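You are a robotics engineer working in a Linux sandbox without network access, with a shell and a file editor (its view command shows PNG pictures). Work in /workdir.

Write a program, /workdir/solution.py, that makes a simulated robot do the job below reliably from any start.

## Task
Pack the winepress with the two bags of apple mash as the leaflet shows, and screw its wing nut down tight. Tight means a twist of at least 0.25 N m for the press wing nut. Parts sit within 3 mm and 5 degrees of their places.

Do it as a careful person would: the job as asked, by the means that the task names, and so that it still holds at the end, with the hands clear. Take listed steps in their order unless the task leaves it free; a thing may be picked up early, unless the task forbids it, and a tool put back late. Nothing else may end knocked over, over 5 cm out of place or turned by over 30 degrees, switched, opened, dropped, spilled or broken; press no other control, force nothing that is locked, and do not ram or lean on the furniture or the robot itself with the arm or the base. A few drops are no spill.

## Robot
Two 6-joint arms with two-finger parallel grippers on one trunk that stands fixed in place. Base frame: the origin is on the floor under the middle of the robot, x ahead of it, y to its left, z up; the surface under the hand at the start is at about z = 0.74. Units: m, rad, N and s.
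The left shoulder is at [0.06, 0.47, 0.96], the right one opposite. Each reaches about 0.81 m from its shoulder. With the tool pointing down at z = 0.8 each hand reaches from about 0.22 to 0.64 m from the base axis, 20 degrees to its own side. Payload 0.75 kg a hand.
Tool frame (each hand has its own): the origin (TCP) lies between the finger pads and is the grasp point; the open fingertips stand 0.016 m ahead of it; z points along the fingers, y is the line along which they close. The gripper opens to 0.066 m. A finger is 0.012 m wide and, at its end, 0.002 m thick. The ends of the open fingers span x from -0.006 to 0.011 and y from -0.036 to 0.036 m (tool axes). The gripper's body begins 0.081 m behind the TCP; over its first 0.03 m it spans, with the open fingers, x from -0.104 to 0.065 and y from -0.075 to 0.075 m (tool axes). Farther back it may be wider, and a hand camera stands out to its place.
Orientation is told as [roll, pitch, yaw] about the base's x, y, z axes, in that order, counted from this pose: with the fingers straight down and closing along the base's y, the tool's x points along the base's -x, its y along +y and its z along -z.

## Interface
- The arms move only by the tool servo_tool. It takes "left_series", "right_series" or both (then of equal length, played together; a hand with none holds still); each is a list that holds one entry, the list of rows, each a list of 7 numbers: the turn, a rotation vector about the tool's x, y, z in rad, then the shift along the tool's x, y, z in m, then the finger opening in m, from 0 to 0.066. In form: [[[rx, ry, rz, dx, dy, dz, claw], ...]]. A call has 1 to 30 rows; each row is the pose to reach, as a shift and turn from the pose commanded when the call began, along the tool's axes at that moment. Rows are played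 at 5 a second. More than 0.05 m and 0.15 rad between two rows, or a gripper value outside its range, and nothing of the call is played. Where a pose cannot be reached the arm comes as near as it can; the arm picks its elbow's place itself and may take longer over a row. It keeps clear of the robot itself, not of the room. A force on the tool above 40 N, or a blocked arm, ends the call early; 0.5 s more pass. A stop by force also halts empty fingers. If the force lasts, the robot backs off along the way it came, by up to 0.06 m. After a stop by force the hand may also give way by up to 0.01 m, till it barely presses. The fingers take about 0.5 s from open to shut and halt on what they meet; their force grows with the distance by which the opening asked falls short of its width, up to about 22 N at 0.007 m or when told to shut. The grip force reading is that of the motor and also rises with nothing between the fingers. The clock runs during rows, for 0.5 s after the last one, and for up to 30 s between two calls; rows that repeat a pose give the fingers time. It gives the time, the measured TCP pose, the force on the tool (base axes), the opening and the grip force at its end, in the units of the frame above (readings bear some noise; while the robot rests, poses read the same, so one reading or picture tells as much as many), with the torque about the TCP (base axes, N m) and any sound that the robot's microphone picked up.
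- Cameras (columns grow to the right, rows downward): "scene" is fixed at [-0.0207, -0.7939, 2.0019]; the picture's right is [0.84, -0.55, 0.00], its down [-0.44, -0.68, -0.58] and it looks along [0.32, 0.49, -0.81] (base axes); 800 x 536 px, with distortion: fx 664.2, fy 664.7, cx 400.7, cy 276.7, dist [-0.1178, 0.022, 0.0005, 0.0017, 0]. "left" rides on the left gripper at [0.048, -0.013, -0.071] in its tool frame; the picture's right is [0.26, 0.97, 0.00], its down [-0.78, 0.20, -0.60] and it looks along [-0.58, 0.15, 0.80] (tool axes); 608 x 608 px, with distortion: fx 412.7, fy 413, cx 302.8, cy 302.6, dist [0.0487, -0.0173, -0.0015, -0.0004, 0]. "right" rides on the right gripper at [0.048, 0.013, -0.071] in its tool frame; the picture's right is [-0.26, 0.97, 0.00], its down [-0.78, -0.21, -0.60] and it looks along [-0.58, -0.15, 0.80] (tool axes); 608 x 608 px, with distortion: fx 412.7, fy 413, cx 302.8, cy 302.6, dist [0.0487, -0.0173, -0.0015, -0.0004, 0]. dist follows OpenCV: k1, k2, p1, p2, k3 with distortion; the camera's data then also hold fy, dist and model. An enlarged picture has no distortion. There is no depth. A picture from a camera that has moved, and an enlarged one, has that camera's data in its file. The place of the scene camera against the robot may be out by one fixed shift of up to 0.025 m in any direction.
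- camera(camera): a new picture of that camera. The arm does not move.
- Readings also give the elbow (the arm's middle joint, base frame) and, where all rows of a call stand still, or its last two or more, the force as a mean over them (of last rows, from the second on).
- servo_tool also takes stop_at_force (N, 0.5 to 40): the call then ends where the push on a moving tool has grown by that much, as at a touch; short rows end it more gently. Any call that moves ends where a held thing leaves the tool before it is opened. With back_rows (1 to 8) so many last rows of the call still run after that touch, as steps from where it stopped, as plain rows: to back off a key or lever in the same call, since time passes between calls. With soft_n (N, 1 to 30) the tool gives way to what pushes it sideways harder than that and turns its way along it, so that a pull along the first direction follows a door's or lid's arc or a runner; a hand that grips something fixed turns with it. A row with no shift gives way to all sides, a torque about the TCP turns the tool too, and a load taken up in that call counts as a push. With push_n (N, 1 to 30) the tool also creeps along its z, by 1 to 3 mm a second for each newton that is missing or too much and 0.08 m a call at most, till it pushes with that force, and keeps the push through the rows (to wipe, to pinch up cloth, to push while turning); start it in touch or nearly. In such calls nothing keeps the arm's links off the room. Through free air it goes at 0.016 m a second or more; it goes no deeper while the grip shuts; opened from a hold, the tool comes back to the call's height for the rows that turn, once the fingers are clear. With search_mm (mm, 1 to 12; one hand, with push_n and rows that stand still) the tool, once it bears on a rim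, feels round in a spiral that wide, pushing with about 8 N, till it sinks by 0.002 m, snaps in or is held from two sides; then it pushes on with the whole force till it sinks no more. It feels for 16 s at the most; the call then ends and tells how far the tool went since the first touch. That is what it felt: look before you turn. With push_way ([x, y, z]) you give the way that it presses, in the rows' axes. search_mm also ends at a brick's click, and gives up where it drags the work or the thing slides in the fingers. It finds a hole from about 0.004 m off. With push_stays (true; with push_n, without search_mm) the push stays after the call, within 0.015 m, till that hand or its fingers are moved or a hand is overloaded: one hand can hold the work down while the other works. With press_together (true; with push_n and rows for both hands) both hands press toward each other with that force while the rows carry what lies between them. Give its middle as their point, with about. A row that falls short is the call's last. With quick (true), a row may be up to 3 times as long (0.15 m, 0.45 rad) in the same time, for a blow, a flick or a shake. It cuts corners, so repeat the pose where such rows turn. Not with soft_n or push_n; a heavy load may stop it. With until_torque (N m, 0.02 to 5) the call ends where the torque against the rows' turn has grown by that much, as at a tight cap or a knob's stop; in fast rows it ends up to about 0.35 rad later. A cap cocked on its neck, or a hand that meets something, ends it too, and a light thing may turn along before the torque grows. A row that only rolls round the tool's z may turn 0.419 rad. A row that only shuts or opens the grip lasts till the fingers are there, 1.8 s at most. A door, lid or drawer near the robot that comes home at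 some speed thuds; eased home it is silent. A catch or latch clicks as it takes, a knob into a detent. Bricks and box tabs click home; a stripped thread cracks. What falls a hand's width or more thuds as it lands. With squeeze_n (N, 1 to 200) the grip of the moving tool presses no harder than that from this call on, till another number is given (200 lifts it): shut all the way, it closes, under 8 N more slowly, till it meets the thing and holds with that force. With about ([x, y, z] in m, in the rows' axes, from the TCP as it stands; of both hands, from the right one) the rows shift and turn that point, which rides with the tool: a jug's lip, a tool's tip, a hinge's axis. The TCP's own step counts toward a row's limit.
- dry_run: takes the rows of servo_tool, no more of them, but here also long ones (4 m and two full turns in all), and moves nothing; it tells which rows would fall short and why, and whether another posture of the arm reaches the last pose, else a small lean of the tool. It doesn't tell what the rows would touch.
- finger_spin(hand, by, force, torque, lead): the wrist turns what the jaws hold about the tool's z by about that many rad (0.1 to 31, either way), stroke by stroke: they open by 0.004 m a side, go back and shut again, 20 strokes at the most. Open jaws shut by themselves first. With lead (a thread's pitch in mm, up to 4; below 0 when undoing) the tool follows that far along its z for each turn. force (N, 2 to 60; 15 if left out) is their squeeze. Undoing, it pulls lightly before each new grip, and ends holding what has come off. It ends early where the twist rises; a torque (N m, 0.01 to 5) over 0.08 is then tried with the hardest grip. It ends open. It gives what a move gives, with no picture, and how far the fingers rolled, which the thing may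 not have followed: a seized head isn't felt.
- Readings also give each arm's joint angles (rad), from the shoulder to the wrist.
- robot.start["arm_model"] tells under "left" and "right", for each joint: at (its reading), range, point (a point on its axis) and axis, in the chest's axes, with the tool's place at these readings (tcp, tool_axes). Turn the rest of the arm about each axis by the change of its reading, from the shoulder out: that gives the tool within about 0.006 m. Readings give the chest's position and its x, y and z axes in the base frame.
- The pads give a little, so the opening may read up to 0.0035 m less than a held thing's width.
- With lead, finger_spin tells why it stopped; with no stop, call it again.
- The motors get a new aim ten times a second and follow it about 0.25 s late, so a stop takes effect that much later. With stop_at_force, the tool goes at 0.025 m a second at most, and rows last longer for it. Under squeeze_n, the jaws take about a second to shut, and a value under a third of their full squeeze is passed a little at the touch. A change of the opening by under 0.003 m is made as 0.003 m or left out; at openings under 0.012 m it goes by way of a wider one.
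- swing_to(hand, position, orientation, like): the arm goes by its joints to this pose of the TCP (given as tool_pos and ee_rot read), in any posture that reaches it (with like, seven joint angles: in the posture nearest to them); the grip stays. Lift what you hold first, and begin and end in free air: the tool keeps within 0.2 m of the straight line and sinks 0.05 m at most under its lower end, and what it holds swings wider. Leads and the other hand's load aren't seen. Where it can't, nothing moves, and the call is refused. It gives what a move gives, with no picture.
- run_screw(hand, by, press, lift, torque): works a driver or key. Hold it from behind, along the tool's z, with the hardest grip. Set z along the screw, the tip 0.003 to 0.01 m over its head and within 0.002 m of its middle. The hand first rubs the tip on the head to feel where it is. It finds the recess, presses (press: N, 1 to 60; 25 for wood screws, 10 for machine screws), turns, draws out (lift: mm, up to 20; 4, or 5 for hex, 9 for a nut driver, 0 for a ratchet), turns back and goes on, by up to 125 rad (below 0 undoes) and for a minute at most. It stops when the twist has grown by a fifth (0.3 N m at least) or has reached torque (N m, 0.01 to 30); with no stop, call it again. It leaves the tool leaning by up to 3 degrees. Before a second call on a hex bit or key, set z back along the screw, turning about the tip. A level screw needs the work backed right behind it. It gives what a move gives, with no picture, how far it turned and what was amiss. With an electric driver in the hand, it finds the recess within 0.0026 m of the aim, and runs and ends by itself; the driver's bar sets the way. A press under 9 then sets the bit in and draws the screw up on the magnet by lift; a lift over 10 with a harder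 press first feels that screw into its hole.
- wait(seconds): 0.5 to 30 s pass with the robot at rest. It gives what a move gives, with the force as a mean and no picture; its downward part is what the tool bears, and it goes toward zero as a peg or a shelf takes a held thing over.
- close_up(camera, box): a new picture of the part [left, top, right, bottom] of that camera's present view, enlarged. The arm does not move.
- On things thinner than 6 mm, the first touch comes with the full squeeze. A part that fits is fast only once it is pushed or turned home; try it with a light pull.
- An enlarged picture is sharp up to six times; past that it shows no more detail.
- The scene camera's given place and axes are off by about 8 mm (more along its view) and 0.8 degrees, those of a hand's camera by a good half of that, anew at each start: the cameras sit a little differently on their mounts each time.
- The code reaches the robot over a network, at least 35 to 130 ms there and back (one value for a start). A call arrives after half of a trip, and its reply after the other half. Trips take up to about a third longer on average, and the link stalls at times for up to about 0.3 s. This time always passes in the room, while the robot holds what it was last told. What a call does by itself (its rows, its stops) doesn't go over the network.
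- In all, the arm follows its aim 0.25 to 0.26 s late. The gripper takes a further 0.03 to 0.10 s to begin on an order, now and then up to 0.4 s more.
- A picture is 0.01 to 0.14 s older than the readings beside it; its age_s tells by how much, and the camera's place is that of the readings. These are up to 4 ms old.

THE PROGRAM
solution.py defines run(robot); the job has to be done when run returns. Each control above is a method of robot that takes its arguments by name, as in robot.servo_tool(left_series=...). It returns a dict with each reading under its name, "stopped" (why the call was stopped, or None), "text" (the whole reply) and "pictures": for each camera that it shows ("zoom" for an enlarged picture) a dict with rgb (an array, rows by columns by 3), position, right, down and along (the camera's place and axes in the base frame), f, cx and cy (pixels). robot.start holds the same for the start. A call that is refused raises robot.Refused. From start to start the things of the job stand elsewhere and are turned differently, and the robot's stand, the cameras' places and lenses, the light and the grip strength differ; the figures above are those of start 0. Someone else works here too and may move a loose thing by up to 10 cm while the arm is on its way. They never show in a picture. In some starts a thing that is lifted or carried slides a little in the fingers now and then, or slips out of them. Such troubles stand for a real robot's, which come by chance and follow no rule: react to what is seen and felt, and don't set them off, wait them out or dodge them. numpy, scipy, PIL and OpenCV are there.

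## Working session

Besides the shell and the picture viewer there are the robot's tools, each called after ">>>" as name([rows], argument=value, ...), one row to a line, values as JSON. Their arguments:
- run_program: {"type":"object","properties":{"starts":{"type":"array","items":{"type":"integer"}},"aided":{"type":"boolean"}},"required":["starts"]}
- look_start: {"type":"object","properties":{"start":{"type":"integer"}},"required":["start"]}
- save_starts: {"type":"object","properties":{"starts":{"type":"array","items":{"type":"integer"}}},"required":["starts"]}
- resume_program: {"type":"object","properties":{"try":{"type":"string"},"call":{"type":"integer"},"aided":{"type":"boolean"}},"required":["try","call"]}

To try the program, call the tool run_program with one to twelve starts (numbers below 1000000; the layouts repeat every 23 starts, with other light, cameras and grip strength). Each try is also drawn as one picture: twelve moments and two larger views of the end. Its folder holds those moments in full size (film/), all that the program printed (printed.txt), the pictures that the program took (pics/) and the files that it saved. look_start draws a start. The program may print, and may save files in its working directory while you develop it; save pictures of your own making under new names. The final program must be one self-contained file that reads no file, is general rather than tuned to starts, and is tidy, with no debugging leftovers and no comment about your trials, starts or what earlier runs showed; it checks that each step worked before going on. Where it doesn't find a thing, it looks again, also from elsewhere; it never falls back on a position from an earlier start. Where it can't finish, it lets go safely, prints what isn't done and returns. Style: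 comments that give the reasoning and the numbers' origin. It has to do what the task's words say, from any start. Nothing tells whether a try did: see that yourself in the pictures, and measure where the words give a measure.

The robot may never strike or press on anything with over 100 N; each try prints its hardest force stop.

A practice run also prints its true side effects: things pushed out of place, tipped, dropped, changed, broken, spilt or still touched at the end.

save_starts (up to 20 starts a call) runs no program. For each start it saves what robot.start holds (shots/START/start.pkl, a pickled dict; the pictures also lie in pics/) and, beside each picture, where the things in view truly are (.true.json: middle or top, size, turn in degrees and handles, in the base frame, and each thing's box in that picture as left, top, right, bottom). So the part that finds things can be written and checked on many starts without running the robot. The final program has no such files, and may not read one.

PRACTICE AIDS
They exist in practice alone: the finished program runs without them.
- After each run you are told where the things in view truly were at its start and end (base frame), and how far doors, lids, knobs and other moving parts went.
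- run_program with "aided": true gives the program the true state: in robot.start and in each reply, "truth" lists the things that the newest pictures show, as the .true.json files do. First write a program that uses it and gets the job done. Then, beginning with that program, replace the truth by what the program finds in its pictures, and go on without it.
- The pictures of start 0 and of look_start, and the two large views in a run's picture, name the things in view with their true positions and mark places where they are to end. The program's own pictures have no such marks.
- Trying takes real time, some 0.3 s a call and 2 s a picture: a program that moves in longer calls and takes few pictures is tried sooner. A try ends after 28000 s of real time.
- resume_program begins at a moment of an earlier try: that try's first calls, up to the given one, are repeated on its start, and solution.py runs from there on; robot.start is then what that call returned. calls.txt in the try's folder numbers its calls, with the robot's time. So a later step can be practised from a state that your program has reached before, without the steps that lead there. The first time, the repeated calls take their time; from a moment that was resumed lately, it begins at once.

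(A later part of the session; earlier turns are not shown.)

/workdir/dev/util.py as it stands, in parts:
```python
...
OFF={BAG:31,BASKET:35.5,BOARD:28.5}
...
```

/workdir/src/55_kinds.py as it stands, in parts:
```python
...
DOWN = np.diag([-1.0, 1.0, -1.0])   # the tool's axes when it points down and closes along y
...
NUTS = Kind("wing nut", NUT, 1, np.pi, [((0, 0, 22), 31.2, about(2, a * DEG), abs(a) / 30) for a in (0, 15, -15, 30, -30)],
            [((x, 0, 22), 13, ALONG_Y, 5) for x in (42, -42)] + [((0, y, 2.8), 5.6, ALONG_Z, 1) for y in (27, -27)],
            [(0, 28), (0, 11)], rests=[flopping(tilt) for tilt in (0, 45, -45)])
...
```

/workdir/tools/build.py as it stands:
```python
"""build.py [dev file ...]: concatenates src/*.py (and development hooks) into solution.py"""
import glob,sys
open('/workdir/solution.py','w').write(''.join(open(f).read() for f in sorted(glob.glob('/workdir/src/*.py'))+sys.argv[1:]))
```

```bash
cd /workdir && grep -vE "checkpoint|survey done|calib|crank|NUT f" runs/039_start224/log.txt | head -70 | cut -c1-170
```

```text
[1773 0] PICK wing nut right [ 0.4  -0.28  0.77] site [  0. -27.   3.] lean 19 
[1775 2511]   locate f1 wing nut 167 0.81 err ?
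[1778 2514]   locate f2 wing nut 341 0.85 err ?
[1781 2517]   locate f3 wing nut 510 0.86 err ?
[1785 2521]   load f4 True 0.93 slid <-0.5 0.9 -1.6 | -1.7 -0.4 -0.4> err ?  w 6.7 F [ 1.7 -0.6 -5.4]
[1790 2538]   load f10 False 0.93 slid <-0.5 0.9 -1.6 | -1.7 -0.4 -0.4> err ?  w 6.7 F [ 1.2  0.6 -6.1]
[1796 2547]   locate f11 wing nut 168 0.97 err ?
[1796 2547] SET DOWN True
[1797 2547] PICK wing nut right [ 0.38 -0.25  0.76] site [ 0.  0. 22.] lean 20 
[1802 2559]   locate f12 wing nut 206 0.93 err ?
[1806 2563]   locate f13 wing nut 419 0.94 err ?
[1812 2568]   locate f14 wing nut 707 0.94 err ?
[1821 2578]   load f15 True 0.95 slid <-0.5 0.3 -0.0 | -0.3 -0.6 -0.1> err ?  w 30.3 F [ 0.   0.7 -6.4]
[1824 2592]   watch True [-134.  133.   27.]
[1826 2592]   load f17 True 0.88 slid <-0.4 0.3 0.0 | -0.3 -0.3 -0.2> err ? f16 387 0.90 fix [ 0.2 -0.  -0. ] 0.09 w 30.3 F [-2.6 -1.8 -3.9]
[1833 2597]   load f19 True 0.86 slid <-0.4 0.3 -0.0 | -0.3 -0.2 -0.2> err ? f18 375 0.89 fix [ 0.1 -0.3 -0.5] 0.18 w 30.3 F [ 0.1  0.4 -3.2]
[1833 2597]  guided <0.8 -0.3 1.8 | -0.3 -0.4 0.2> true ?
[1840 2602]   load f21 True 0.86 slid <-0.4 0.3 0.1 | -0.3 -0.2 -0.2> err ? f20 425 0.88 fix [ 0.5 -0.3  0.3] 0.09 w 30.3 F [ 4.5  4.1 -2.5]
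[1847 2608]   load f23 True 0.89 slid <-0.4 0.3 0.0 | -0.3 -0.2 -0.2> err ? f22 436 0.92 fix [ 0.2 -0.1 -0. ] 0.03 w 30.3 F [ 4.5  3.2 -3.9]
[1854 2613]   load f25 True 0.88 slid <-0.4 0.3 0.0 | -0.3 -0.2 -0.2> err ? f24 442 0.89 fix [ 0.3 -0.6 -0.5] 0.15 w 30.3 F [-2.6 -2.  -4.1]
[1854 2613]  guided <-1.2 -0.6 1.3 | -0.3 -0.3 -0.4> true ?
[1859 2617]   load f27 True 0.85 slid <-0.3 0.3 -0.0 | -0.3 -0.2 -0.2> err ? f26 468 0.89 fix [ 0.4 -0.4 -0.6] 0.04 w 30.3 F [ 3.2  3.8 -2.9]
[1859 2617]  pressed <0.3 -0.1 2.1 | 0.2 -0.1 0.1> true ?
[1871 2634] PUT f31 wing nut True 713 0.80 <-0.3 0.1 -0.2 | -0.0 -0.1 0.8> TRUE ? real 73
[2102 3002] EXAMINE [ 0.5  -0.12  0.87] 3
[2102 3002] PUT f59 board True 205 0.94 <-0.1 -0.5 0.1 | 0.0 -0.0 -0.4> TRUE ? real 198
[2102 3002] PUT f61 basket half True 330 0.80 <0.9 -0.2 0.0 | -0.0 -0.0 -0.0> TRUE ? real 199
[2102 3002] PUT f63 pin True 117 0.72 <0.3 -0.2 -0.0 | 0.0 0.0 0.4> TRUE ? real 200
[2102 3002] PUT f65 pin True 42 0.71 <0.4 -0.7 -0.0 | 0.0 0.0 1.2> TRUE ? real 201
[2102 3002] PUT f67 basket half True 1212 0.84 <-0.2 0.3 0.0 | 0.0 0.0 -0.2> TRUE ? real 202
[2102 3002] PUT f69 block True 197 0.97 <0.9 1.4 -0.0 | -0.0 -0.0 -1.7> TRUE ? real 204
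[2102 3002] CHECKED
[2107 3016] done real 208 cpu 19
```

```bash
cd /workdir && sed -i 's/((0, y, 2.8), 5.6, ALONG_Z, 1)/((0, y, 3.3), 6.7, ALONG_Z, 1)/' src/55_kinds.py && python3 tools/build.py dev/hook.py; cat > tools/sum.sh <<'E'
#!/bin/bash
# summary of troubles per run of a batch
for d in /workdir/runs/$1_*; do echo "$(basename $d): $(tail -1 $d/log.txt) | picks $(grep -c PICK $d/log.txt) straight $(grep -c STRAIGHT $d/log.txt) tookoff $(grep -c 'TOOK OFF' $d/log.txt) setdown $(grep -c 'SET DOWN' $d/log.txt) shove $(grep -c SHOVED $d/log.txt)"; grep -E "TROUBLE|Traceback" $d/log.txt | sed 's/stopped in row.*hand)://; s/; the commanded.*//' | cut -c1-120 | head -${2:-8} | sed 's/^/      /'; done
E
chmod +x tools/sum.sh
```

```text
(no output)
```

>>> run_program(starts=[209,4607,231,232,233,234,235,236,237,238,239,240])

```text
start 209: the program ran to its end; ended at 2151 s after 1399 calls; force stops 0; side effects: none; picture: runs/040_start209/film.png
truly, at the start (base frame, m): apple mash bag middle [0.369, 0.16, 0.774], turned 29.0 degrees; basket half middle [0.498, 0.112, 0.785], turned -101.0 degrees; locking pin middle [0.343, -0.222, 0.768], turned -129.0 degrees; press board middle [0.326, 0.361, 0.755], turned 140.0 degrees; press block middle [0.509, -0.498, 0.751], turned 20.0 degrees; press block middle [0.444, -0.412, 0.751], turned -107.0 degrees; apple mash bag middle [0.296, -0.098, 0.774], turned 75.0 degrees; basket half middle [0.585, -0.157, 0.785], turned 86.0 degrees; locking pin middle [0.31, -0.262, 0.768], turned -129.0 degrees; press board middle [0.538, 0.361, 0.755], turned 130.0 degrees; press block middle [0.309, -0.393, 0.751], turned -65.0 degrees; press block middle [0.621, -0.412, 0.751], turned 55.0 degrees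; press wing nut middle [0.573, -0.297, 0.757], turned -176.0 degrees; pin holder middle [0.327, -0.242, 0.755], turned -129.0 degrees
truly, at the end (base frame, m): apple mash bag middle [0.42, -0.099, 0.838], turned 90.0 degrees; basket half middle [0.484, -0.099, 0.841], turned -90.0 degrees; locking pin middle [0.449, -0.175, 0.884], turned 91.0 degrees; press board middle [0.479, -0.099, 0.887], turned -90.0 degrees; press block middle [0.423, -0.1, 0.935], turned -90.0 degrees; press block middle [0.451, -0.072, 0.913], turned 180.0 degrees; apple mash bag middle [0.48, -0.099, 0.838], turned -90.0 degrees; basket half middle [0.414, -0.1, 0.841], turned 90.0 degrees; locking pin middle [0.45, -0.024, 0.884], turned 90.0 degrees; press board middle [0.422, -0.098, 0.887], turned 90.0 degrees; press block middle [0.45, -0.127, 0.913], turned 179.0 degrees; press block middle [0.478, -0.099, 0.935], turned 90.0 degrees; press wing nut middle [0.45, -0.1, 0.963], turned -131.0 degrees; pin holder middle [0.327, -0.242, 0.755], turned -129.0 degrees
Trying again: the left arm was stopped: stopped in row 5 (left hand): the held thing left the tool; the commanded pose is now the measured one.
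Trying again: the right arm was stopped: stopped in row 5 (right hand): the held thing left the tool; the commanded pose is now the measured one.
The wing nut is tight, at about 0.46 N m.

start 4607: the program ran to its end; ended at 2212 s after 1448 calls; force stops 0; side effects: none; picture: runs/040_start4607/film.png
truly, at the start (base frame, m): apple mash bag middle [0.316, -0.009, 0.774], turned 1.0 degrees; basket half middle [0.571, 0.132, 0.785], turned 164.0 degrees; locking pin middle [0.315, -0.27, 0.768], turned -113.0 degrees; press board middle [0.413, 0.328, 0.755], turned -90.0 degrees; press block middle [0.335, -0.614, 0.751], turned -105.0 degrees; press block middle [0.538, -0.604, 0.751], turned -43.0 degrees; apple mash bag middle [0.393, 0.055, 0.774], turned 180.0 degrees; basket half middle [0.575, -0.293, 0.785], turned 41.0 degrees; locking pin middle [0.295, -0.318, 0.768], turned -113.0 degrees; press board middle [0.343, 0.167, 0.755], turned 143.0 degrees; press block middle [0.297, -0.476, 0.751], turned 157.0 degrees; press block middle [0.597, -0.505, 0.751], turned 139.0 degrees; press wing nut middle [0.429, -0.354, 0.757], turned -85.0 degrees; pin holder middle [0.305, -0.294, 0.755], turned -113.0 degrees
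truly, at the end (base frame, m): basket half middle [0.415, -0.15, 0.841], turned 90.0 degrees; locking pin middle [0.45, -0.225, 0.884], turned 93.0 degrees; press board middle [0.421, -0.149, 0.887], turned 90.0 degrees; press block middle [0.45, -0.178, 0.913], turned -180.0 degrees; press block middle [0.423, -0.151, 0.935], turned 91.0 degrees; basket half middle [0.485, -0.15, 0.841], turned -90.0 degrees; locking pin middle [0.45, -0.074, 0.884], turned 90.0 degrees; press board middle [0.48, -0.15, 0.887], turned -91.0 degrees; press block middle [0.45, -0.123, 0.913], turned 0.0 degrees; press block middle [0.478, -0.149, 0.935], turned -90.0 degrees; press wing nut middle [0.45, -0.15, 0.963], turned -105.0 degrees; pin holder middle [0.305, -0.293, 0.755], turned -113.0 degrees
The wing nut is tight, at about 0.46 N m.

start 231: the program ran to its end; ended at 2270 s after 1541 calls; force stops 0; side effects: none; picture: runs/040_start231/film.png
truly, at the start (base frame, m): apple mash bag middle [0.346, 0.088, 0.774], turned 105.0 degrees; basket half middle [0.636, 0.295, 0.785], turned 75.0 degrees; locking pin middle [0.321, -0.141, 0.768], turned -74.0 degrees; press board middle [0.337, 0.265, 0.755], turned -51.0 degrees; press block middle [0.313, -0.429, 0.751], turned -124.0 degrees; press block middle [0.586, -0.325, 0.751], turned -85.0 degrees; apple mash bag middle [0.54, 0.122, 0.774], turned -48.0 degrees; basket half middle [0.597, -0.14, 0.785], turned 74.0 degrees; locking pin middle [0.336, -0.191, 0.768], turned -74.0 degrees; press board middle [0.462, 0.316, 0.755], turned -68.0 degrees; press block middle [0.47, -0.283, 0.751], turned -1.0 degrees; press block middle [0.506, -0.38, 0.751], turned 98.0 degrees; press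 wing nut middle [0.452, -0.201, 0.757], turned 20.0 degrees; pin holder middle [0.328, -0.166, 0.755], turned -74.0 degrees
truly, at the end (base frame, m): apple mash bag middle [0.419, -0.051, 0.838], turned 90.0 degrees; basket half middle [0.485, -0.05, 0.841], turned -90.0 degrees; locking pin middle [0.449, 0.026, 0.884], turned 91.0 degrees; press board middle [0.421, -0.05, 0.887], turned 90.0 degrees; press block middle [0.477, -0.048, 0.935], turned 91.0 degrees; press block middle [0.451, -0.022, 0.913], turned 180.0 degrees; basket half middle [0.414, -0.05, 0.841], turned 91.0 degrees; locking pin middle [0.451, -0.125, 0.884], turned -89.0 degrees; press board middle [0.479, -0.049, 0.887], turned -90.0 degrees; press block middle [0.422, -0.051, 0.935], turned -89.0 degrees; press block middle [0.45, -0.077, 0.913], turned 0.0 degrees; press wing nut middle [0.45, -0.05, 0.963], turned 65.0 degrees; pin holder middle [0.328, -0.166, 0.755], turned -74.0 degrees
Trying again: the pin does not lie in the hand as it should.
Trying again: the pin does not lie in the hand as it should.
The wing nut is tight, at about 0.42 N m.

start 232: the program ran to its end; ended at 1774 s after 1187 calls; force stops 0; side effects: none; picture: runs/040_start232/film.png
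truly, at the start (base frame, m): apple mash bag middle [0.369, 0.16, 0.774], turned 29.0 degrees; basket half middle [0.498, 0.111, 0.785], turned -101.0 degrees; locking pin middle [0.343, -0.222, 0.768], turned -129.0 degrees; press board middle [0.326, 0.361, 0.755], turned 140.0 degrees; press block middle [0.508, -0.498, 0.751], turned 20.0 degrees; press block middle [0.444, -0.413, 0.751], turned -107.0 degrees; apple mash bag middle [0.296, -0.098, 0.774], turned 75.0 degrees; basket half middle [0.585, -0.157, 0.785], turned 86.0 degrees; locking pin middle [0.31, -0.262, 0.768], turned -129.0 degrees; press board middle [0.538, 0.361, 0.755], turned 130.0 degrees; press block middle [0.309, -0.393, 0.751], turned -65.0 degrees; press block middle [0.621, -0.413, 0.751], turned 55.0 degrees; press wing nut middle [0.573, -0.297, 0.757], turned -176.0 degrees; pin holder middle [0.327, -0.242, 0.755], turned -129.0 degrees
truly, at the end (base frame, m): apple mash bag middle [0.42, -0.1, 0.838], turned 90.0 degrees; basket half middle [0.485, -0.1, 0.841], turned -90.0 degrees; locking pin middle [0.449, -0.025, 0.884], turned 91.0 degrees; press board middle [0.479, -0.1, 0.887], turned -91.0 degrees; press block middle [0.422, -0.1, 0.935], turned -90.0 degrees; press block middle [0.451, -0.071, 0.913], turned 179.0 degrees; apple mash bag middle [0.481, -0.1, 0.838], turned -90.0 degrees; basket half middle [0.413, -0.1, 0.841], turned 90.0 degrees; locking pin middle [0.449, -0.175, 0.884], turned 90.0 degrees; press board middle [0.421, -0.1, 0.887], turned 89.0 degrees; press block middle [0.449, -0.128, 0.913], turned 179.0 degrees; press block middle [0.478, -0.098, 0.935], turned 91.0 degrees; press wing nut middle [0.45, -0.1, 0.963], turned -139.0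 degrees; pin holder middle [0.327, -0.242, 0.755], turned -130.0 degrees
The wing nut is tight, at about 0.46 N m.

start 233: the program ran to its end; ended at 2040 s after 1402 calls; force stops 0; side effects: none; picture: runs/040_start233/film.png
truly, at the start (base frame, m): apple mash bag middle [0.602, 0.038, 0.774], turned 142.0 degrees; basket half middle [0.687, 0.254, 0.785], turned -19.0 degrees; locking pin middle [0.381, -0.305, 0.768], turned -72.0 degrees; press board middle [0.45, 0.258, 0.755], turned 169.0 degrees; press block middle [0.306, -0.361, 0.751], turned 86.0 degrees; press block middle [0.51, -0.522, 0.751], turned -176.0 degrees; apple mash bag middle [0.348, -0.115, 0.774], turned 72.0 degrees; basket half middle [0.609, -0.215, 0.785], turned -91.0 degrees; locking pin middle [0.397, -0.355, 0.768], turned -72.0 degrees; press board middle [0.372, 0.089, 0.755], turned 74.0 degrees; press block middle [0.42, -0.464, 0.751], turned 175.0 degrees; press block middle [0.654, -0.385, 0.751], turned -112.0 degrees; press wing nut middle [0.507, -0.304, 0.757], turned -98.0 degrees; pin holder middle [0.389, -0.33, 0.755], turned -72.0 degrees
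truly, at the end (base frame, m): apple mash bag middle [0.53, -0.101, 0.838], turned -90.0 degrees; basket half middle [0.465, -0.1, 0.841], turned 90.0 degrees; locking pin middle [0.5, -0.024, 0.884], turned 93.0 degrees; press board middle [0.529, -0.099, 0.887], turned -90.0 degrees; press block middle [0.529, -0.099, 0.935], turned -89.0 degrees; press block middle [0.472, -0.1, 0.935], turned 90.0 degrees; apple mash bag middle [0.47, -0.1, 0.838], turned 90.0 degrees; basket half middle [0.535, -0.099, 0.841], turned -90.0 degrees; locking pin middle [0.499, -0.175, 0.884], turned 91.0 degrees; press board middle [0.471, -0.1, 0.887], turned 90.0 degrees; press block middle [0.501, -0.07, 0.913], turned -1.0 degrees; press block middle [0.5, -0.128, 0.913], turned 179.0 degrees; press wing nut middle [0.5, -0.1, 0.963], turned -137.0 degrees
Trying again: the bag is not where it was.
The wing nut is tight, at about 0.44 N m.

start 234: the program ran to its end; ended at 1819 s after 1324 calls; force stops 0; side effects: none; picture: runs/040_start234/film.png
truly, at the start (base frame, m): apple mash bag middle [0.337, 0.039, 0.774], turned 159.0 degrees; basket half middle [0.589, -0.053, 0.785], turned -66.0 degrees; locking pin middle [0.331, -0.259, 0.768], turned -107.0 degrees; press board middle [0.545, 0.103, 0.755], turned -23.0 degrees; press block middle [0.51, -0.582, 0.751], turned 40.0 degrees; press block middle [0.647, -0.42, 0.751], turned -102.0 degrees; apple mash bag middle [0.287, 0.211, 0.774], turned -90.0 degrees; basket half middle [0.55, -0.395, 0.785], turned 90.0 degrees; locking pin middle [0.316, -0.308, 0.768], turned -107.0 degrees; press board middle [0.568, 0.245, 0.755], turned 71.0 degrees; press block middle [0.376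, -0.544, 0.751], turned -84.0 degrees; press block middle [0.307, -0.468, 0.751], turned 53.0 degrees; press wing nut middle [0.459, -0.325, 0.757], turned 79.0 degrees; pin holder middle [0.323, -0.284, 0.755], turned -107.0 degrees
truly, at the end (base frame, m): apple mash bag middle [0.42, -0.151, 0.838], turned 90.0 degrees; basket half middle [0.485, -0.149, 0.841], turned -90.0 degrees; locking pin middle [0.45, -0.224, 0.884], turned 89.0 degrees; press board middle [0.479, -0.15, 0.887], turned -90.0 degrees; press block middle [0.421, -0.151, 0.935], turned -89.0 degrees; press block middle [0.477, -0.149, 0.935], turned -89.0 degrees; apple mash bag middle [0.48, -0.15, 0.838], turned -91.0 degrees; basket half middle [0.414, -0.148, 0.841], turned 90.0 degrees; locking pin middle [0.45, -0.074, 0.884], turned 89.0 degrees; press board middle [0.421, -0.15, 0.887], turned 90.0 degrees; press block middle [0.45, -0.121, 0.913], turned 179.0 degrees; press block middle [0.45, -0.178, 0.913], turned 179.0 degrees; press wing nut middle [0.45, -0.15, 0.963], turned -106.0 degrees; pin holder middle [0.323, -0.284, 0.755], turned -107.0 degrees
The wing nut is tight, at about 0.46 N m.

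start 235: the program ran to its end; ended at 2098 s after 1409 calls; force stops 0; side effects: none; picture: runs/040_start235/film.png
truly, at the start (base frame, m): apple mash bag middle [0.392, 0.115, 0.774], turned -157.0 degrees; basket half middle [0.508, 0.254, 0.785], turned 29.0 degrees; locking pin middle [0.342, -0.099, 0.768], turned -81.0 degrees; press board middle [0.351, 0.393, 0.755], turned 140.0 degrees; press block middle [0.323, -0.421, 0.751], turned -101.0 degrees; press block middle [0.407, -0.398, 0.751], turned 16.0 degrees; apple mash bag middle [0.34, 0.214, 0.774], turned 166.0 degrees; basket half middle [0.622, -0.002, 0.785], turned -97.0 degrees; locking pin middle [0.35, -0.151, 0.768], turned -81.0 degrees; press board middle [0.646, 0.406, 0.755], turned 113.0 degrees; press block middle [0.443, -0.287, 0.751], turned 180.0 degrees; press block middle [0.563, -0.431, 0.751], turned 127.0 degrees; press wing nut middle [0.729, -0.328, 0.757], turned 75.0 degrees; pin holder middle [0.346, -0.125, 0.755], turned -81.0 degrees
truly, at the end (base frame, m): apple mash bag middle [0.531, 0.001, 0.838], turned -89.0 degrees; basket half middle [0.464, 0.0, 0.841], turned 90.0 degrees; locking pin middle [0.499, 0.075, 0.884], turned -90.0 degrees; press board middle [0.529, 0.0, 0.887], turned -91.0 degrees; press block middle [0.501, 0.028, 0.913], turned 179.0 degrees; press block middle [0.528, 0.001, 0.935], turned 91.0 degrees; apple mash bag middle [0.469, -0.001, 0.838], turned 90.0 degrees; basket half middle [0.535, 0.0, 0.841], turned -90.0 degrees; locking pin middle [0.499, -0.075, 0.884], turned 90.0 degrees; press board middle [0.471, 0.0, 0.887], turned 90.0 degrees; press block middle [0.472, -0.001, 0.935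], turned 91.0 degrees; press block middle [0.5, -0.029, 0.913], turned -179.0 degrees; press wing nut middle [0.5, 0.0, 0.963], turned 50.0 degrees; pin holder middle [0.346, -0.125, 0.755], turned -81.0 degrees
Trying again: the basket half is not where it was.
Trying again: the right arm was stopped: stopped in row 6 (right hand): the arm was blocked; the commanded pose is now the measured one.
The wing nut is tight, at about 0.42 N m.

start 236: the program ran to its end; ended at 2414 s after 1677 calls; force stops 0; side effects: none; picture: runs/040_start236/film.png
truly, at the start (base frame, m): apple mash bag middle [0.412, -0.059, 0.774], turned -4.0 degrees; basket half middle [0.569, 0.13, 0.785], turned 74.0 degrees; locking pin middle [0.405, -0.207, 0.768], turned -102.0 degrees; press board middle [0.392, 0.067, 0.755], turned -95.0 degrees; press block middle [0.368, -0.35, 0.751], turned -111.0 degrees; press block middle [0.716, -0.209, 0.751], turned -120.0 degrees; apple mash bag middle [0.713, 0.318, 0.774], turned -169.0 degrees; basket half middle [0.573, -0.441, 0.785], turned 91.0 degrees; locking pin middle [0.395, -0.258, 0.768], turned -102.0 degrees; press board middle [0.433, 0.247, 0.755], turned -170.0 degrees; press block middle [0.486, -0.532, 0.751], turned -101.0 degrees; press block middle [0.452, -0.406, 0.751], turned -139.0 degrees; press wing nut middle [0.54, -0.233, 0.757], turned -179.0 degrees; pin holder middle [0.4, -0.233, 0.755], turned -102.0 degrees
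truly, at the end (base frame, m): apple mash bag middle [0.519, -0.099, 0.838], turned 88.0 degrees; basket half middle [0.585, -0.101, 0.841], turned -90.0 degrees; locking pin middle [0.55, -0.176, 0.884], turned 90.0 degrees; press board middle [0.579, -0.1, 0.887], turned -90.0 degrees; press block middle [0.55, -0.128, 0.913], turned -2.0 degrees; press block middle [0.521, -0.1, 0.935], turned -89.0 degrees; basket half middle [0.515, -0.101, 0.841], turned 90.0 degrees; locking pin middle [0.55, -0.025, 0.884], turned 89.0 degrees; press board middle [0.522, -0.1, 0.887], turned 90.0 degrees; press block middle [0.551, -0.071, 0.913], turned 179.0 degrees; press block middle [0.578, -0.1, 0.935], turned -90.0 degrees; press wing nut middle [0.55, -0.1, 0.963], turned -154.0 degrees
The wing nut is tight, at about 0.42 N m.

start 237: the program ran to its end; ended at 1993 s after 1300 calls; force stops 0; side effects: none; picture: runs/040_start237/film.png
truly, at the start (base frame, m): apple mash bag middle [0.316, -0.009, 0.774], turned 1.0 degrees; basket half middle [0.571, 0.132, 0.785], turned 164.0 degrees; locking pin middle [0.315, -0.27, 0.768], turned -113.0 degrees; press board middle [0.413, 0.329, 0.755], turned -90.0 degrees; press block middle [0.335, -0.614, 0.751], turned -105.0 degrees; press block middle [0.539, -0.604, 0.751], turned -43.0 degrees; apple mash bag middle [0.393, 0.055, 0.774], turned 180.0 degrees; basket half middle [0.575, -0.293, 0.785], turned 41.0 degrees; locking pin middle [0.295, -0.317, 0.768], turned -113.0 degrees; press board middle [0.343, 0.167, 0.755], turned 143.0 degrees; press block middle [0.297, -0.476, 0.751], turned 157.0 degrees; press block middle [0.597, -0.505, 0.751], turned 139.0 degrees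; press wing nut middle [0.429, -0.353, 0.757], turned -85.0 degrees; pin holder middle [0.305, -0.294, 0.755], turned -113.0 degrees
truly, at the end (base frame, m): apple mash bag middle [0.419, -0.15, 0.838], turned 90.0 degrees; basket half middle [0.414, -0.149, 0.841], turned 89.0 degrees; locking pin middle [0.448, -0.225, 0.884], turned -92.0 degrees; press board middle [0.421, -0.15, 0.887], turned 90.0 degrees; press block middle [0.478, -0.148, 0.935], turned 91.0 degrees; press block middle [0.422, -0.151, 0.935], turned 91.0 degrees; apple mash bag middle [0.481, -0.15, 0.838], turned -91.0 degrees; basket half middle [0.485, -0.15, 0.841], turned -91.0 degrees; locking pin middle [0.45, -0.074, 0.884], turned 89.0 degrees; press board middle [0.479, -0.15, 0.887], turned -90.0 degrees; press block middle [0.45, -0.122, 0.913], turned 0.0 degrees; press block middle [0.45, -0.178, 0.913], turned 179.0 degrees; press wing nut middle [0.45, -0.15, 0.963], turned 64.0 degrees; pin holder middle [0.305, -0.294, 0.755], turned -114.0 degrees
Trying again: the wing nut is not where it was.
The wing nut is tight, at about 0.47 N m.

start 238: the program ran to its end; ended at 3609 s after 2443 calls; force stops 0; side effects: none; picture: runs/040_start238/film.png
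truly, at the start (base frame, m): apple mash bag middle [0.461, 0.085, 0.774], turned 71.0 degrees; basket half middle [0.625, 0.012, 0.785], turned 105.0 degrees; locking pin middle [0.375, -0.301, 0.768], turned -102.0 degrees; press board middle [0.353, 0.212, 0.755], turned -91.0 degrees; press block middle [0.294, -0.379, 0.751], turned -87.0 degrees; press block middle [0.378, -0.549, 0.751], turned -116.0 degrees; apple mash bag middle [0.378, -0.225, 0.774], turned -11.0 degrees; basket half middle [0.63, -0.568, 0.785], turned -166.0 degrees; locking pin middle [0.364, -0.352, 0.768], turned -102.0 degrees; press board middle [0.577, 0.275, 0.755], turned 109.0 degrees; press block middle [0.412, -0.448, 0.751], turned 154.0 degrees; press block middle [0.639, -0.31, 0.751], turned 49.0 degrees; press wing nut middle [0.468, -0.334, 0.757], turned 90.0 degrees; pin holder middle [0.37, -0.327, 0.755], turned -102.0 degrees
truly, at the end (base frame, m): apple mash bag middle [0.47, -0.15, 0.838], turned 89.0 degrees; basket half middle [0.464, -0.15, 0.841], turned 90.0 degrees; locking pin middle [0.5, -0.226, 0.884], turned 91.0 degrees; press board middle [0.472, -0.15, 0.887], turned 90.0 degrees; press block middle [0.472, -0.148, 0.935], turned -92.0 degrees; press block middle [0.5, -0.177, 0.913], turned 178.0 degrees; apple mash bag middle [0.532, -0.152, 0.838], turned -90.0 degrees; basket half middle [0.536, -0.15, 0.841], turned -90.0 degrees; locking pin middle [0.501, -0.075, 0.884], turned 91.0 degrees; press board middle [0.529, -0.151, 0.887], turned -90.0 degrees; press block middle [0.5, -0.122, 0.913], turned 0.0 degrees; press block middle [0.527, -0.15, 0.935], turned 90.0 degrees; press wing nut middle [0.5, -0.15, 0.963], turned 20.0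 degrees
Trying again: the board is not where it was.
The wing nut is tight, at about 0.42 N m.

start 239: the program ran to its end; ended at 2023 s after 1397 calls; force stops 0; side effects: none; picture: runs/040_start239/film.png
truly, at the start (base frame, m): apple mash bag middle [0.467, 0.164, 0.774], turned -113.0 degrees; basket half middle [0.623, 0.087, 0.785], turned -29.0 degrees; locking pin middle [0.434, -0.231, 0.768], turned -90.0 degrees; press board middle [0.426, 0.337, 0.755], turned -81.0 degrees; press block middle [0.475, -0.569, 0.751], turned -66.0 degrees; press block middle [0.5, -0.471, 0.751], turned 32.0 degrees; apple mash bag middle [0.391, -0.061, 0.774], turned 125.0 degrees; basket half middle [0.662, -0.47, 0.785], turned 20.0 degrees; locking pin middle [0.434, -0.283, 0.768], turned -90.0 degrees; press board middle [0.686, 0.258, 0.755], turned 1.0 degrees; press block middle [0.375, -0.496, 0.751], turned -85.0 degrees; press block middle [0.361, -0.232, 0.751], turned -112.0 degrees; press wing nut middle [0.608, -0.265, 0.757], turned 50.0 degrees; pin holder middle [0.434, -0.257, 0.755], turned -90.0 degrees
truly, at the end (base frame, m): basket half middle [0.587, -0.099, 0.841], turned -90.0 degrees; locking pin middle [0.551, -0.024, 0.884], turned -87.0 degrees; press board middle [0.521, -0.1, 0.887], turned 89.0 degrees; press block middle [0.551, -0.071, 0.913], turned 179.0 degrees; press block middle [0.551, -0.127, 0.913], turned -180.0 degrees; apple mash bag middle [0.52, -0.1, 0.838], turned 90.0 degrees; basket half middle [0.515, -0.1, 0.841], turned 90.0 degrees; locking pin middle [0.55, -0.175, 0.884], turned 92.0 degrees; press board middle [0.579, -0.1, 0.887], turned -90.0 degrees; press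 block middle [0.523, -0.099, 0.935], turned 90.0 degrees; press block middle [0.578, -0.099, 0.935], turned -90.0 degrees; press wing nut middle [0.55, -0.1, 0.963], turned 42.0 degrees
The wing nut is tight, at about 0.43 N m.

start 240: the program ran to its end; ended at 1826 s after 1233 calls; force stops 0; side effects: none; picture: runs/040_start240/film.png
truly, at the start (base frame, m): apple mash bag middle [0.308, -0.018, 0.774], turned -134.0 degrees; basket half middle [0.603, 0.026, 0.785], turned -88.0 degrees; locking pin middle [0.36, -0.329, 0.768], turned -121.0 degrees; press board middle [0.327, 0.204, 0.755], turned -131.0 degrees; press block middle [0.417, -0.472, 0.751], turned 3.0 degrees; press block middle [0.379, -0.538, 0.751], turned 23.0 degrees; apple mash bag middle [0.462, 0.156, 0.774], turned 132.0 degrees; basket half middle [0.579, -0.236, 0.785], turned 93.0 degrees; locking pin middle [0.333, -0.373, 0.768], turned -121.0 degrees; press board middle [0.555, 0.276, 0.755], turned 28.0 degrees; press block middle [0.558, -0.473, 0.751], turned 27.0 degrees; press block middle [0.318, -0.221, 0.751], turned 77.0 degrees; press wing nut middle [0.456, -0.309, 0.757], turned -81.0 degrees; pin holder middle [0.346, -0.351, 0.755], turned -121.0 degrees
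truly, at the end (base frame, m): apple mash bag middle [0.48, -0.1, 0.838], turned -90.0 degrees; basket half middle [0.486, -0.099, 0.841], turned -90.0 degrees; locking pin middle [0.45, -0.024, 0.884], turned 90.0 degrees; press board middle [0.421, -0.1, 0.887], turned 90.0 degrees; press block middle [0.45, -0.071, 0.913], turned -179.0 degrees; press block middle [0.45, -0.127, 0.913], turned 180.0 degrees; basket half middle [0.415, -0.1, 0.841], turned 90.0 degrees; locking pin middle [0.451, -0.175, 0.884], turned 90.0 degrees; press board middle [0.478, -0.1, 0.887], turned -90.0 degrees; press block middle [0.422, -0.101, 0.935], turned 91.0 degrees; press block middle [0.478, -0.099, 0.935], turned 91.0 degrees; press wing nut middle [0.45, -0.1, 0.963], turned -116.0 degrees; pin holder middle [0.345, -0.352, 0.755], turned -121.0 degrees
The wing nut is tight, at about 0.45 N m.
```

```bash
cd /workdir && tools/sum.sh 040
```

```text
040_start209: [1399 2151] done real 1516 cpu 198 | picks 16 straight 0 tookoff 0 setdown 1 shove 0
      [370 559] TROUBLE f165 the left arm was stopped:  the held thing left the tool
      [904 1326] TROUBLE f414 the right arm was stopped:  the held thing left the tool
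040_start231: [1541 2270] done real 1637 cpu 240 | picks 21 straight 3 tookoff 0 setdown 5 shove 0
      [567 777] TROUBLE f261 the pin does not lie in the hand as it should
      [615 862] TROUBLE f329 the pin does not lie in the hand as it should
040_start232: [1187 1774] done real 1266 cpu 177 | picks 16 straight 2 tookoff 0 setdown 1 shove 0
040_start233: [1402 2040] done real 1499 cpu 209 | picks 19 straight 2 tookoff 0 setdown 3 shove 0
      [134 220] TROUBLE f85 the bag is not where it was
040_start234: [1324 1819] done real 1387 cpu 181 | picks 16 straight 2 tookoff 0 setdown 1 shove 0
040_start235: [1409 2098] done real 1459 cpu 189 | picks 17 straight 1 tookoff 0 setdown 2 shove 0
      [280 435] TROUBLE f137 the basket half is not where it was
      [1093 1581] TROUBLE f512 the right arm was stopped:  the arm was blocked
040_start236: [1677 2414] done real 1665 cpu 212 | picks 21 straight 4 tookoff 0 setdown 4 shove 0
040_start237: [1300 1992] done real 1449 cpu 200 | picks 16 straight 1 tookoff 0 setdown 1 shove 0
      [1037 1533] TROUBLE f490 the wing nut is not where it was
040_start238: [2443 3609] done real 2555 cpu 365 | picks 38 straight 7 tookoff 6 setdown 11 shove 1
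      [512 728] TROUBLE disturbed
      [1768 2579] TROUBLE f877 the board is not where it was
040_start239: [1397 2023] done real 1505 cpu 197 | picks 17 straight 0 tookoff 0 setdown 4 shove 0
040_start240: [1233 1826] done real 1347 cpu 185 | picks 14 straight 0 tookoff 0 setdown 1 shove 0
040_start4607: [1448 2212] done real 1564 cpu 229 | picks 17 straight 3 tookoff 0 setdown 1 shove 0
```

```bash
cd /workdir && grep -E "PICK|PUT|TOOK|TROUBLE|SHOVE|SET DOWN|LOSE|MADE|CHECKED|STRAIGHT" runs/040_start238/log.txt | sed 's/TRUE ? real.*//' | cut -c1-130 | awk 'NR>=20' | head -150
```

```text
[399 571] PUT f189 bag True 376 0.91 <-0.9 -2.0 0.0 | 0.0 -0.0 -0.1> 
[399 571] SET STRAIGHT
[407 590] PUT f193 bag True 218 0.90 <-1.3 0.2 -0.0 | 0.0 -0.0 0.3> 
[407 590] PUT f195 bag True 194 0.98 <-0.7 -2.7 0.0 | -0.0 0.0 -0.4> 
[407 590] CHECKED
[408 590] PICK basket half right [ 0.6  -0.58  0.78] site [ 61. -12.  86.] lean 36 
[475 668] PUT f224 basket half True 1423 0.83 <-0.4 0.4 0.3 | -0.0 -0.3 -0.7> 
[476 668] PICK basket half left [0.59 0.01 0.79] site [61. 12. 86.] lean 52 
[511 728] SET DOWN True
[512 728] TROUBLE disturbed
[518 734] LOSE block [0.6  0.07 0.75]
[524 749] MADE OUT f272 block [ 0.27 -0.39  0.75] up [0. 0. 1.] err ?
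[524 749] PICK basket half right [ 0.37 -0.05  0.79] site [61. 12. 86.] lean 28 
[634 856] PUT f306 basket half True 1223 0.83 <0.3 -0.5 0.2 | -0.1 0.0 -0.1> 
[648 899] PUT f310 bag True 120 0.85 <-2.6 0.6 0.0 | -0.0 -0.0 1.7> 
[648 899] PUT f312 bag True 165 0.94 <-1.1 -2.7 0.0 | 0.0 -0.0 -0.4> 
[648 899] PUT f314 basket half True 1036 0.84 <-0.4 -0.3 0.1 | -0.0 -0.1 -0.7> 
[648 899] PUT f316 basket half True 1207 0.83 <0.1 0.4 0.1 | 0.0 -0.0 0.2> 
[648 899] CHECKED
[649 899] PICK basket half right [ 0.51 -0.16  0.84] site [ 61. -12.  86.] lean 28 
[677 950] SET DOWN True
[677 950] TOOK OFF basket half
[678 950] PICK basket half right [ 0.43 -0.16  0.84] site [ 61. -12.  86.] lean 28 
[706 1007] SET DOWN True
[706 1007] TOOK OFF basket half
[707 1007] PICK bag right [ 0.5  -0.16  0.84] site [ 30. -21.  56.] lean 20 
[744 1058] PUT f350 bag True 336 0.90 <0.2 -2.3 0.0 | -0.0 -0.0 0.4> 
[744 1058] SET STRAIGHT
[753 1075] PUT f354 bag True 210 0.93 <-1.3 -0.2 0.0 | 0.0 -0.0 -0.5> 
[753 1075] PUT f356 bag True 174 0.97 <0.5 -1.9 0.0 | 0.0 0.0 0.0> 
[753 1075] CHECKED
[754 1075] PICK basket half right [ 0.39 -0.05  0.79] site [ 61. -12.  86.] lean 28 
[831 1174] PUT f389 basket half True 1421 0.86 <-0.3 -0.4 0.2 | 0.0 -0.0 -0.6> 
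[832 1174] PICK basket half right [ 0.57 -0.25  0.79] site [ 61. -12.  86.] lean 36 
[910 1258] PUT f425 basket half True 1367 0.83 <-1.0 -0.8 0.2 | -0.0 -0.2 -0.2> 
[919 1275] PUT f429 bag True 155 0.86 <-1.8 -0.1 0.0 | 0.0 -0.0 -0.5> 
[919 1275] PUT f431 bag True 130 0.90 <0.1 -2.0 0.0 | 0.0 -0.0 0.2> 
[919 1275] PUT f433 basket half True 1108 0.85 <-1.0 -1.6 0.1 | 0.0 -0.0 -0.5> 
[919 1275] PUT f435 basket half True 1088 0.82 <-0.7 0.1 0.1 | 0.0 -0.0 -0.5> 
[919 1275] CHECKED
[920 1275] PICK pin right [ 0.35 -0.31  0.77] site [ 0.  0. 13.] lean 0 
[980 1357] PUT f463 pin True 196 0.87 <1.9 0.5 -0.0 | -0.0 0.0 0.9> 
[981 1357] PICK pin right [ 0.47 -0.23  0.88] site [ 0.  0. 13.] lean 10 
[1026 1410] PUT f479 pin True 182 0.90 <0.6 -0.4 0.0 | 0.0 -0.0 0.9> 
[1026 1410] SET STRAIGHT
[1027 1410] PICK pin right [ 0.33 -0.36  0.77] site [ 0.  0. 13.] lean 28 
[1105 1506] PUT f508 pin True 205 0.93 <0.1 0.0 0.0 | -0.0 0.0 0.6> 
[1117 1532] PUT f512 bag True 124 0.80 <-2.8 -1.4 0.0 | 0.0 -0.0 -3.0> 
[1117 1532] PUT f514 bag True 146 0.96 <-0.4 -2.4 0.0 | -0.0 -0.0 0.1> 
[1117 1532] PUT f516 basket half True 995 0.82 <-0.5 0.2 -0.0 | -0.0 0.0 0.1> 
[1117 1532] PUT f518 basket half True 1057 0.81 <-0.3 -0.0 0.0 | 0.0 -0.0 0.4> 
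[1117 1532] PUT f520 pin True 148 0.86 <0.6 0.3 -0.0 | -0.0 -0.0 0.7> 
[1117 1532] PUT f522 pin True 128 0.80 <0.1 -0.2 0.0 | 0.0 0.0 0.3> 
[1117 1532] CHECKED
[1118 1532] PICK pin right [ 0.47 -0.23  0.88] site [ 0.  0. 12.] lean 60 
[1149 1587] LOSE pin [ 0.53 -0.29  0.75]
[1149 1587] SET DOWN True
[1149 1587] TOOK OFF pin
[1163 1610] MADE OUT f567 pin [ 0.53 -0.29  0.74] up [-0.01  1.    0.03] err ?
[1163 1610] PICK pin left [ 0.47 -0.08  0.88] site [ 0.  0. 12.] lean 60 
[1191 1669] LOSE pin [ 0.47 -0.01  0.75]
[1191 1669] SET DOWN True
[1191 1669] TOOK OFF pin
[1204 1690] MADE OUT f613 pin [ 0.47 -0.01  0.74] up [-0.06  1.    0.07] err ?
[1204 1690] PICK basket half right [ 0.51 -0.16  0.84] site [ 61. -12.  86.] lean 28 
[1241 1772] SET DOWN True
[1241 1772] TOOK OFF basket half
[1242 1772] PICK basket half right [ 0.43 -0.16  0.84] site [ 61. -12.  86.] lean 28 
[1277 1846] SET DOWN True
[1277 1846] TOOK OFF basket half
[1278 1846] PICK bag right [ 0.44 -0.16  0.84] site [30. 21. 56.] lean 28 
[1315 1887] PUT f654 bag True 358 0.99 <-0.3 0.5 0.0 | 0.0 -0.0 -0.0> 
[1315 1887] SET STRAIGHT
[1324 1911] PUT f658 bag True 193 0.89 <-0.5 0.7 0.0 | -0.0 -0.0 -0.6> 
[1324 1911] PUT f660 bag True 197 0.97 <0.6 -2.5 0.0 | -0.0 0.0 0.2> 
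[1324 1911] CHECKED
[1325 1911] PICK basket half right [ 0.37 -0.03  0.78] site [ 61. -12.  86.] lean 28 
[1408 2021] PUT f693 basket half True 1406 0.83 <-0.2 -0.4 0.3 | -0.1 -0.1 0.1> 
[1409 2021] PICK basket half right [ 0.33 -0.19  0.79] site [ 61. -12.  86.] lean 36 
[1484 2124] PUT f734 basket half True 1644 0.81 <-1.3 0.2 0.4 | 0.1 -0.2 0.2> 
[1493 2141] PUT f738 bag True 167 0.87 <-0.8 0.4 0.0 | -0.0 -0.0 -0.6> 
[1493 2141] PUT f740 bag True 182 0.93 <0.2 -2.2 0.0 | 0.0 -0.0 0.1> 
[1493 2141] PUT f742 basket half True 1071 0.84 <-1.3 -0.4 0.1 | 0.0 -0.0 0.2> 
[1493 2141] PUT f744 basket half True 1126 0.81 <-0.3 -0.1 0.1 | -0.0 -0.0 0.2> 
[1493 2141] CHECKED
[1494 2141] PICK pin right [ 0.53 -0.29  0.74] site [ 0.  5. 10.] lean 28 
[1546 2215] PUT f762 pin True 244 0.92 <0.0 -0.7 0.1 | -0.0 -0.0 0.2> 
[1547 2215] SHOVE pin [ 0.47 -0.01  0.74] ('left', 'travel', array([-0.03,  0.05,  0.  ]), 'z', array([ 0.2 , -0.35, -0.91]), 'n',
[1566 2257] LOSE pin [0.44 0.04 0.75]
[1566 2257] SHOVED [ 2.8 -3.1 -2.8]
[1580 2281] MADE OUT f799 pin [0.44 0.05 0.74] up [ 0.03 -0.99  0.11] err ?
[1580 2281] PICK pin left [0.44 0.05 0.74] site [ 0. -5. 10.] lean 24 
[1630 2348] PUT f822 pin True 236 0.92 <-0.5 0.4 0.1 | -0.0 0.0 0.9> 
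[1640 2378] PUT f826 bag True 135 0.82 <-1.1 0.7 0.0 | -0.0 -0.0 -0.4> 
[1640 2378] PUT f828 bag True 134 0.93 <-0.4 -2.2 0.0 | 0.0 -0.0 0.1> 
[1640 2378] PUT f830 basket half True 1029 0.80 <-1.1 -0.0 0.0 | -0.0 -0.0 -0.3> 
[1640 2378] PUT f832 basket half True 1168 0.84 <-0.1 -0.1 0.0 | 0.0 -0.0 0.1> 
[1640 2378] PUT f834 pin True 113 0.87 <0.4 -0.5 0.0 | 0.0 -0.0 -0.5> 
[1640 2378] PUT f836 pin True 112 0.84 <-0.3 0.2 0.0 | -0.0 -0.0 0.3> 
[1640 2378] CHECKED
[1641 2378] PICK board left [0.32 0.21 0.75] site [28.  0. 24.] lean 0 
[1667 2434] SET DOWN True
[1668 2434] PICK board right [0.33 0.03 0.76] site [28. 12. 24.] lean 28 
[1731 2504] PUT f869 board True 529 0.95 <-1.0 0.5 0.2 | -0.0 -0.1 0.1> 
[1732 2504] PICK board left [0.55 0.27 0.75] site [28.  0. 24.] lean 0 
[1758 2564] SET DOWN True
[1759 2564] PICK board right [0.39 0.05 0.76] site [ 28. -12.  24.] lean 28 
[1768 2579] LOSE board [0.39 0.05 0.76]
[1768 2579] TROUBLE f877 the board is not where it was
[1784 2607] MADE OUT f906 board [0.45 0.11 0.76] up [0. 0. 1.] err ?
[1785 2607] PICK board left [0.45 0.11 0.76] site [28.  0. 24.] lean 0 
[1811 2644] SET DOWN True
[1812 2644] PICK board right [0.39 0.05 0.76] site [ 28. -12.  24.] lean 28 
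[1902 2761] PUT f940 board True 573 0.92 <0.1 0.0 0.2 | 0.0 -0.1 0.6> 
[1913 2787] PUT f944 board True 492 0.87 <-1.0 0.8 0.1 | -0.0 -0.0 0.1> 
[1913 2787] PUT f946 basket half True 663 0.83 <1.0 -0.2 0.0 | 0.0 -0.0 -0.1> 
[1913 2787] PUT f948 basket half True 1002 0.81 <0.3 0.4 0.0 | -0.1 -0.0 -0.1> 
[1913 2787] PUT f950 pin True 132 0.82 <-0.3 0.2 -0.0 | 0.0 0.0 0.7> 
[1913 2787] PUT f952 pin True 127 0.89 <-0.5 0.3 -0.0 | -0.0 0.0 0.9> 
[1913 2787] PUT f954 board True 426 0.89 <0.4 -0.8 0.1 | 0.0 -0.0 0.6> 
[1913 2787] CHECKED
[1914 2787] PICK block right [ 0.38 -0.46  0.75] site [-14.   0.  14.] lean 27 
[1957 2863] PUT f970 block True 278 0.97 <-0.3 -0.4 0.0 | 0.0 0.0 0.7> 
[1958 2863] PICK block right [ 0.35 -0.56  0.75] site [-14.   0.  14.] lean 28 
[2013 2953] PUT f988 block True 282 0.96 <-0.3 -0.3 0.0 | 0.0 0.0 -0.0> 
[2026 2989] PUT f992 board True 189 0.78 <-0.9 0.6 0.0 | 0.0 -0.0 0.1> 
[2026 2989] PUT f994 block True 300 0.98 <0.0 -0.1 -0.0 | 0.0 -0.0 0.0> 
[2026 2989] PUT f996 block True 283 0.96 <-0.5 -0.2 0.0 | 0.0 0.0 1.0> 
[2026 2989] PUT f998 basket half True 707 0.80 <1.1 -0.4 0.0 | -0.0 -0.0 -0.2> 
[2026 2989] PUT f1000 basket half True 625 0.81 <0.4 0.5 0.0 | -0.0 -0.0 -0.0> 
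[2026 2989] PUT f1002 pin True 149 0.86 <-0.2 0.4 -0.0 | 0.0 -0.0 0.5> 
[2026 2989] PUT f1004 pin True 71 0.73 <-0.6 0.4 -0.0 | -0.0 0.0 0.4> 
[2026 2989] PUT f1006 board True 218 0.84 <0.3 -0.6 0.0 | -0.0 -0.0 0.5> 
[2026 2989] CHECKED
[2027 2989] PICK block right [ 0.61 -0.32  0.75] site [-14.   0.  14.] lean 28 
[2087 3063] PUT f1028 block True 290 0.96 <-0.1 0.8 0.0 | -0.0 -0.0 -0.1> 
[2088 3063] PICK block right [ 0.27 -0.39  0.75] site [22.  0. 14.] lean 0 
[2156 3138] PUT f1052 block True 266 0.94 <-0.0 -0.3 0.1 | 0.0 0.0 0.2> 
[2164 3154] PUT f1056 board True 217 0.84 <-0.8 0.6 0.0 | 0.0 -0.0 0.5> 
[2164 3154] PUT f1058 block True 135 0.94 <0.2 0.1 0.0 | 0.0 0.0 0.0> 
[2164 3154] PUT f1060 block True 215 0.91 <0.0 0.6 -0.0 | -0.0 -0.0 0.1> 
[2164 3154] PUT f1062 basket half True 247 0.77 <0.9 -0.2 0.0 | 0.0 -0.0 -0.1> 
[2164 3154] PUT f1064 basket half True 1199 0.85 <0.5 0.3 0.0 | 0.0 0.0 -0.1> 
[2164 3154] PUT f1066 block True 295 0.89 <-0.4 -0.2 0.0 | 0.0 0.0 0.6> 
[2164 3154] PUT f1068 pin True 127 0.83 <-0.1 0.3 -0.0 | 0.0 0.0 0.3> 
[2164 3154] PUT f1070 pin True 85 0.65 <-0.3 0.3 -0.0 | 0.0 0.0 0.4> 
[2164 3154] CHECKED
[2165 3154] PICK wing nut right [ 0.44 -0.34  0.76] site [ 0.  0. 22.] lean 19 
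[2231 3243] PUT f1090 wing nut True 728 0.88 <-0.5 0.3 -0.1 | -0.0 -0.2 0.5> 
[2438 3591] PUT f1118 board True 179 0.80 <-1.3 0.4 0.0 | 0.0 -0.0 -0.3> 
```

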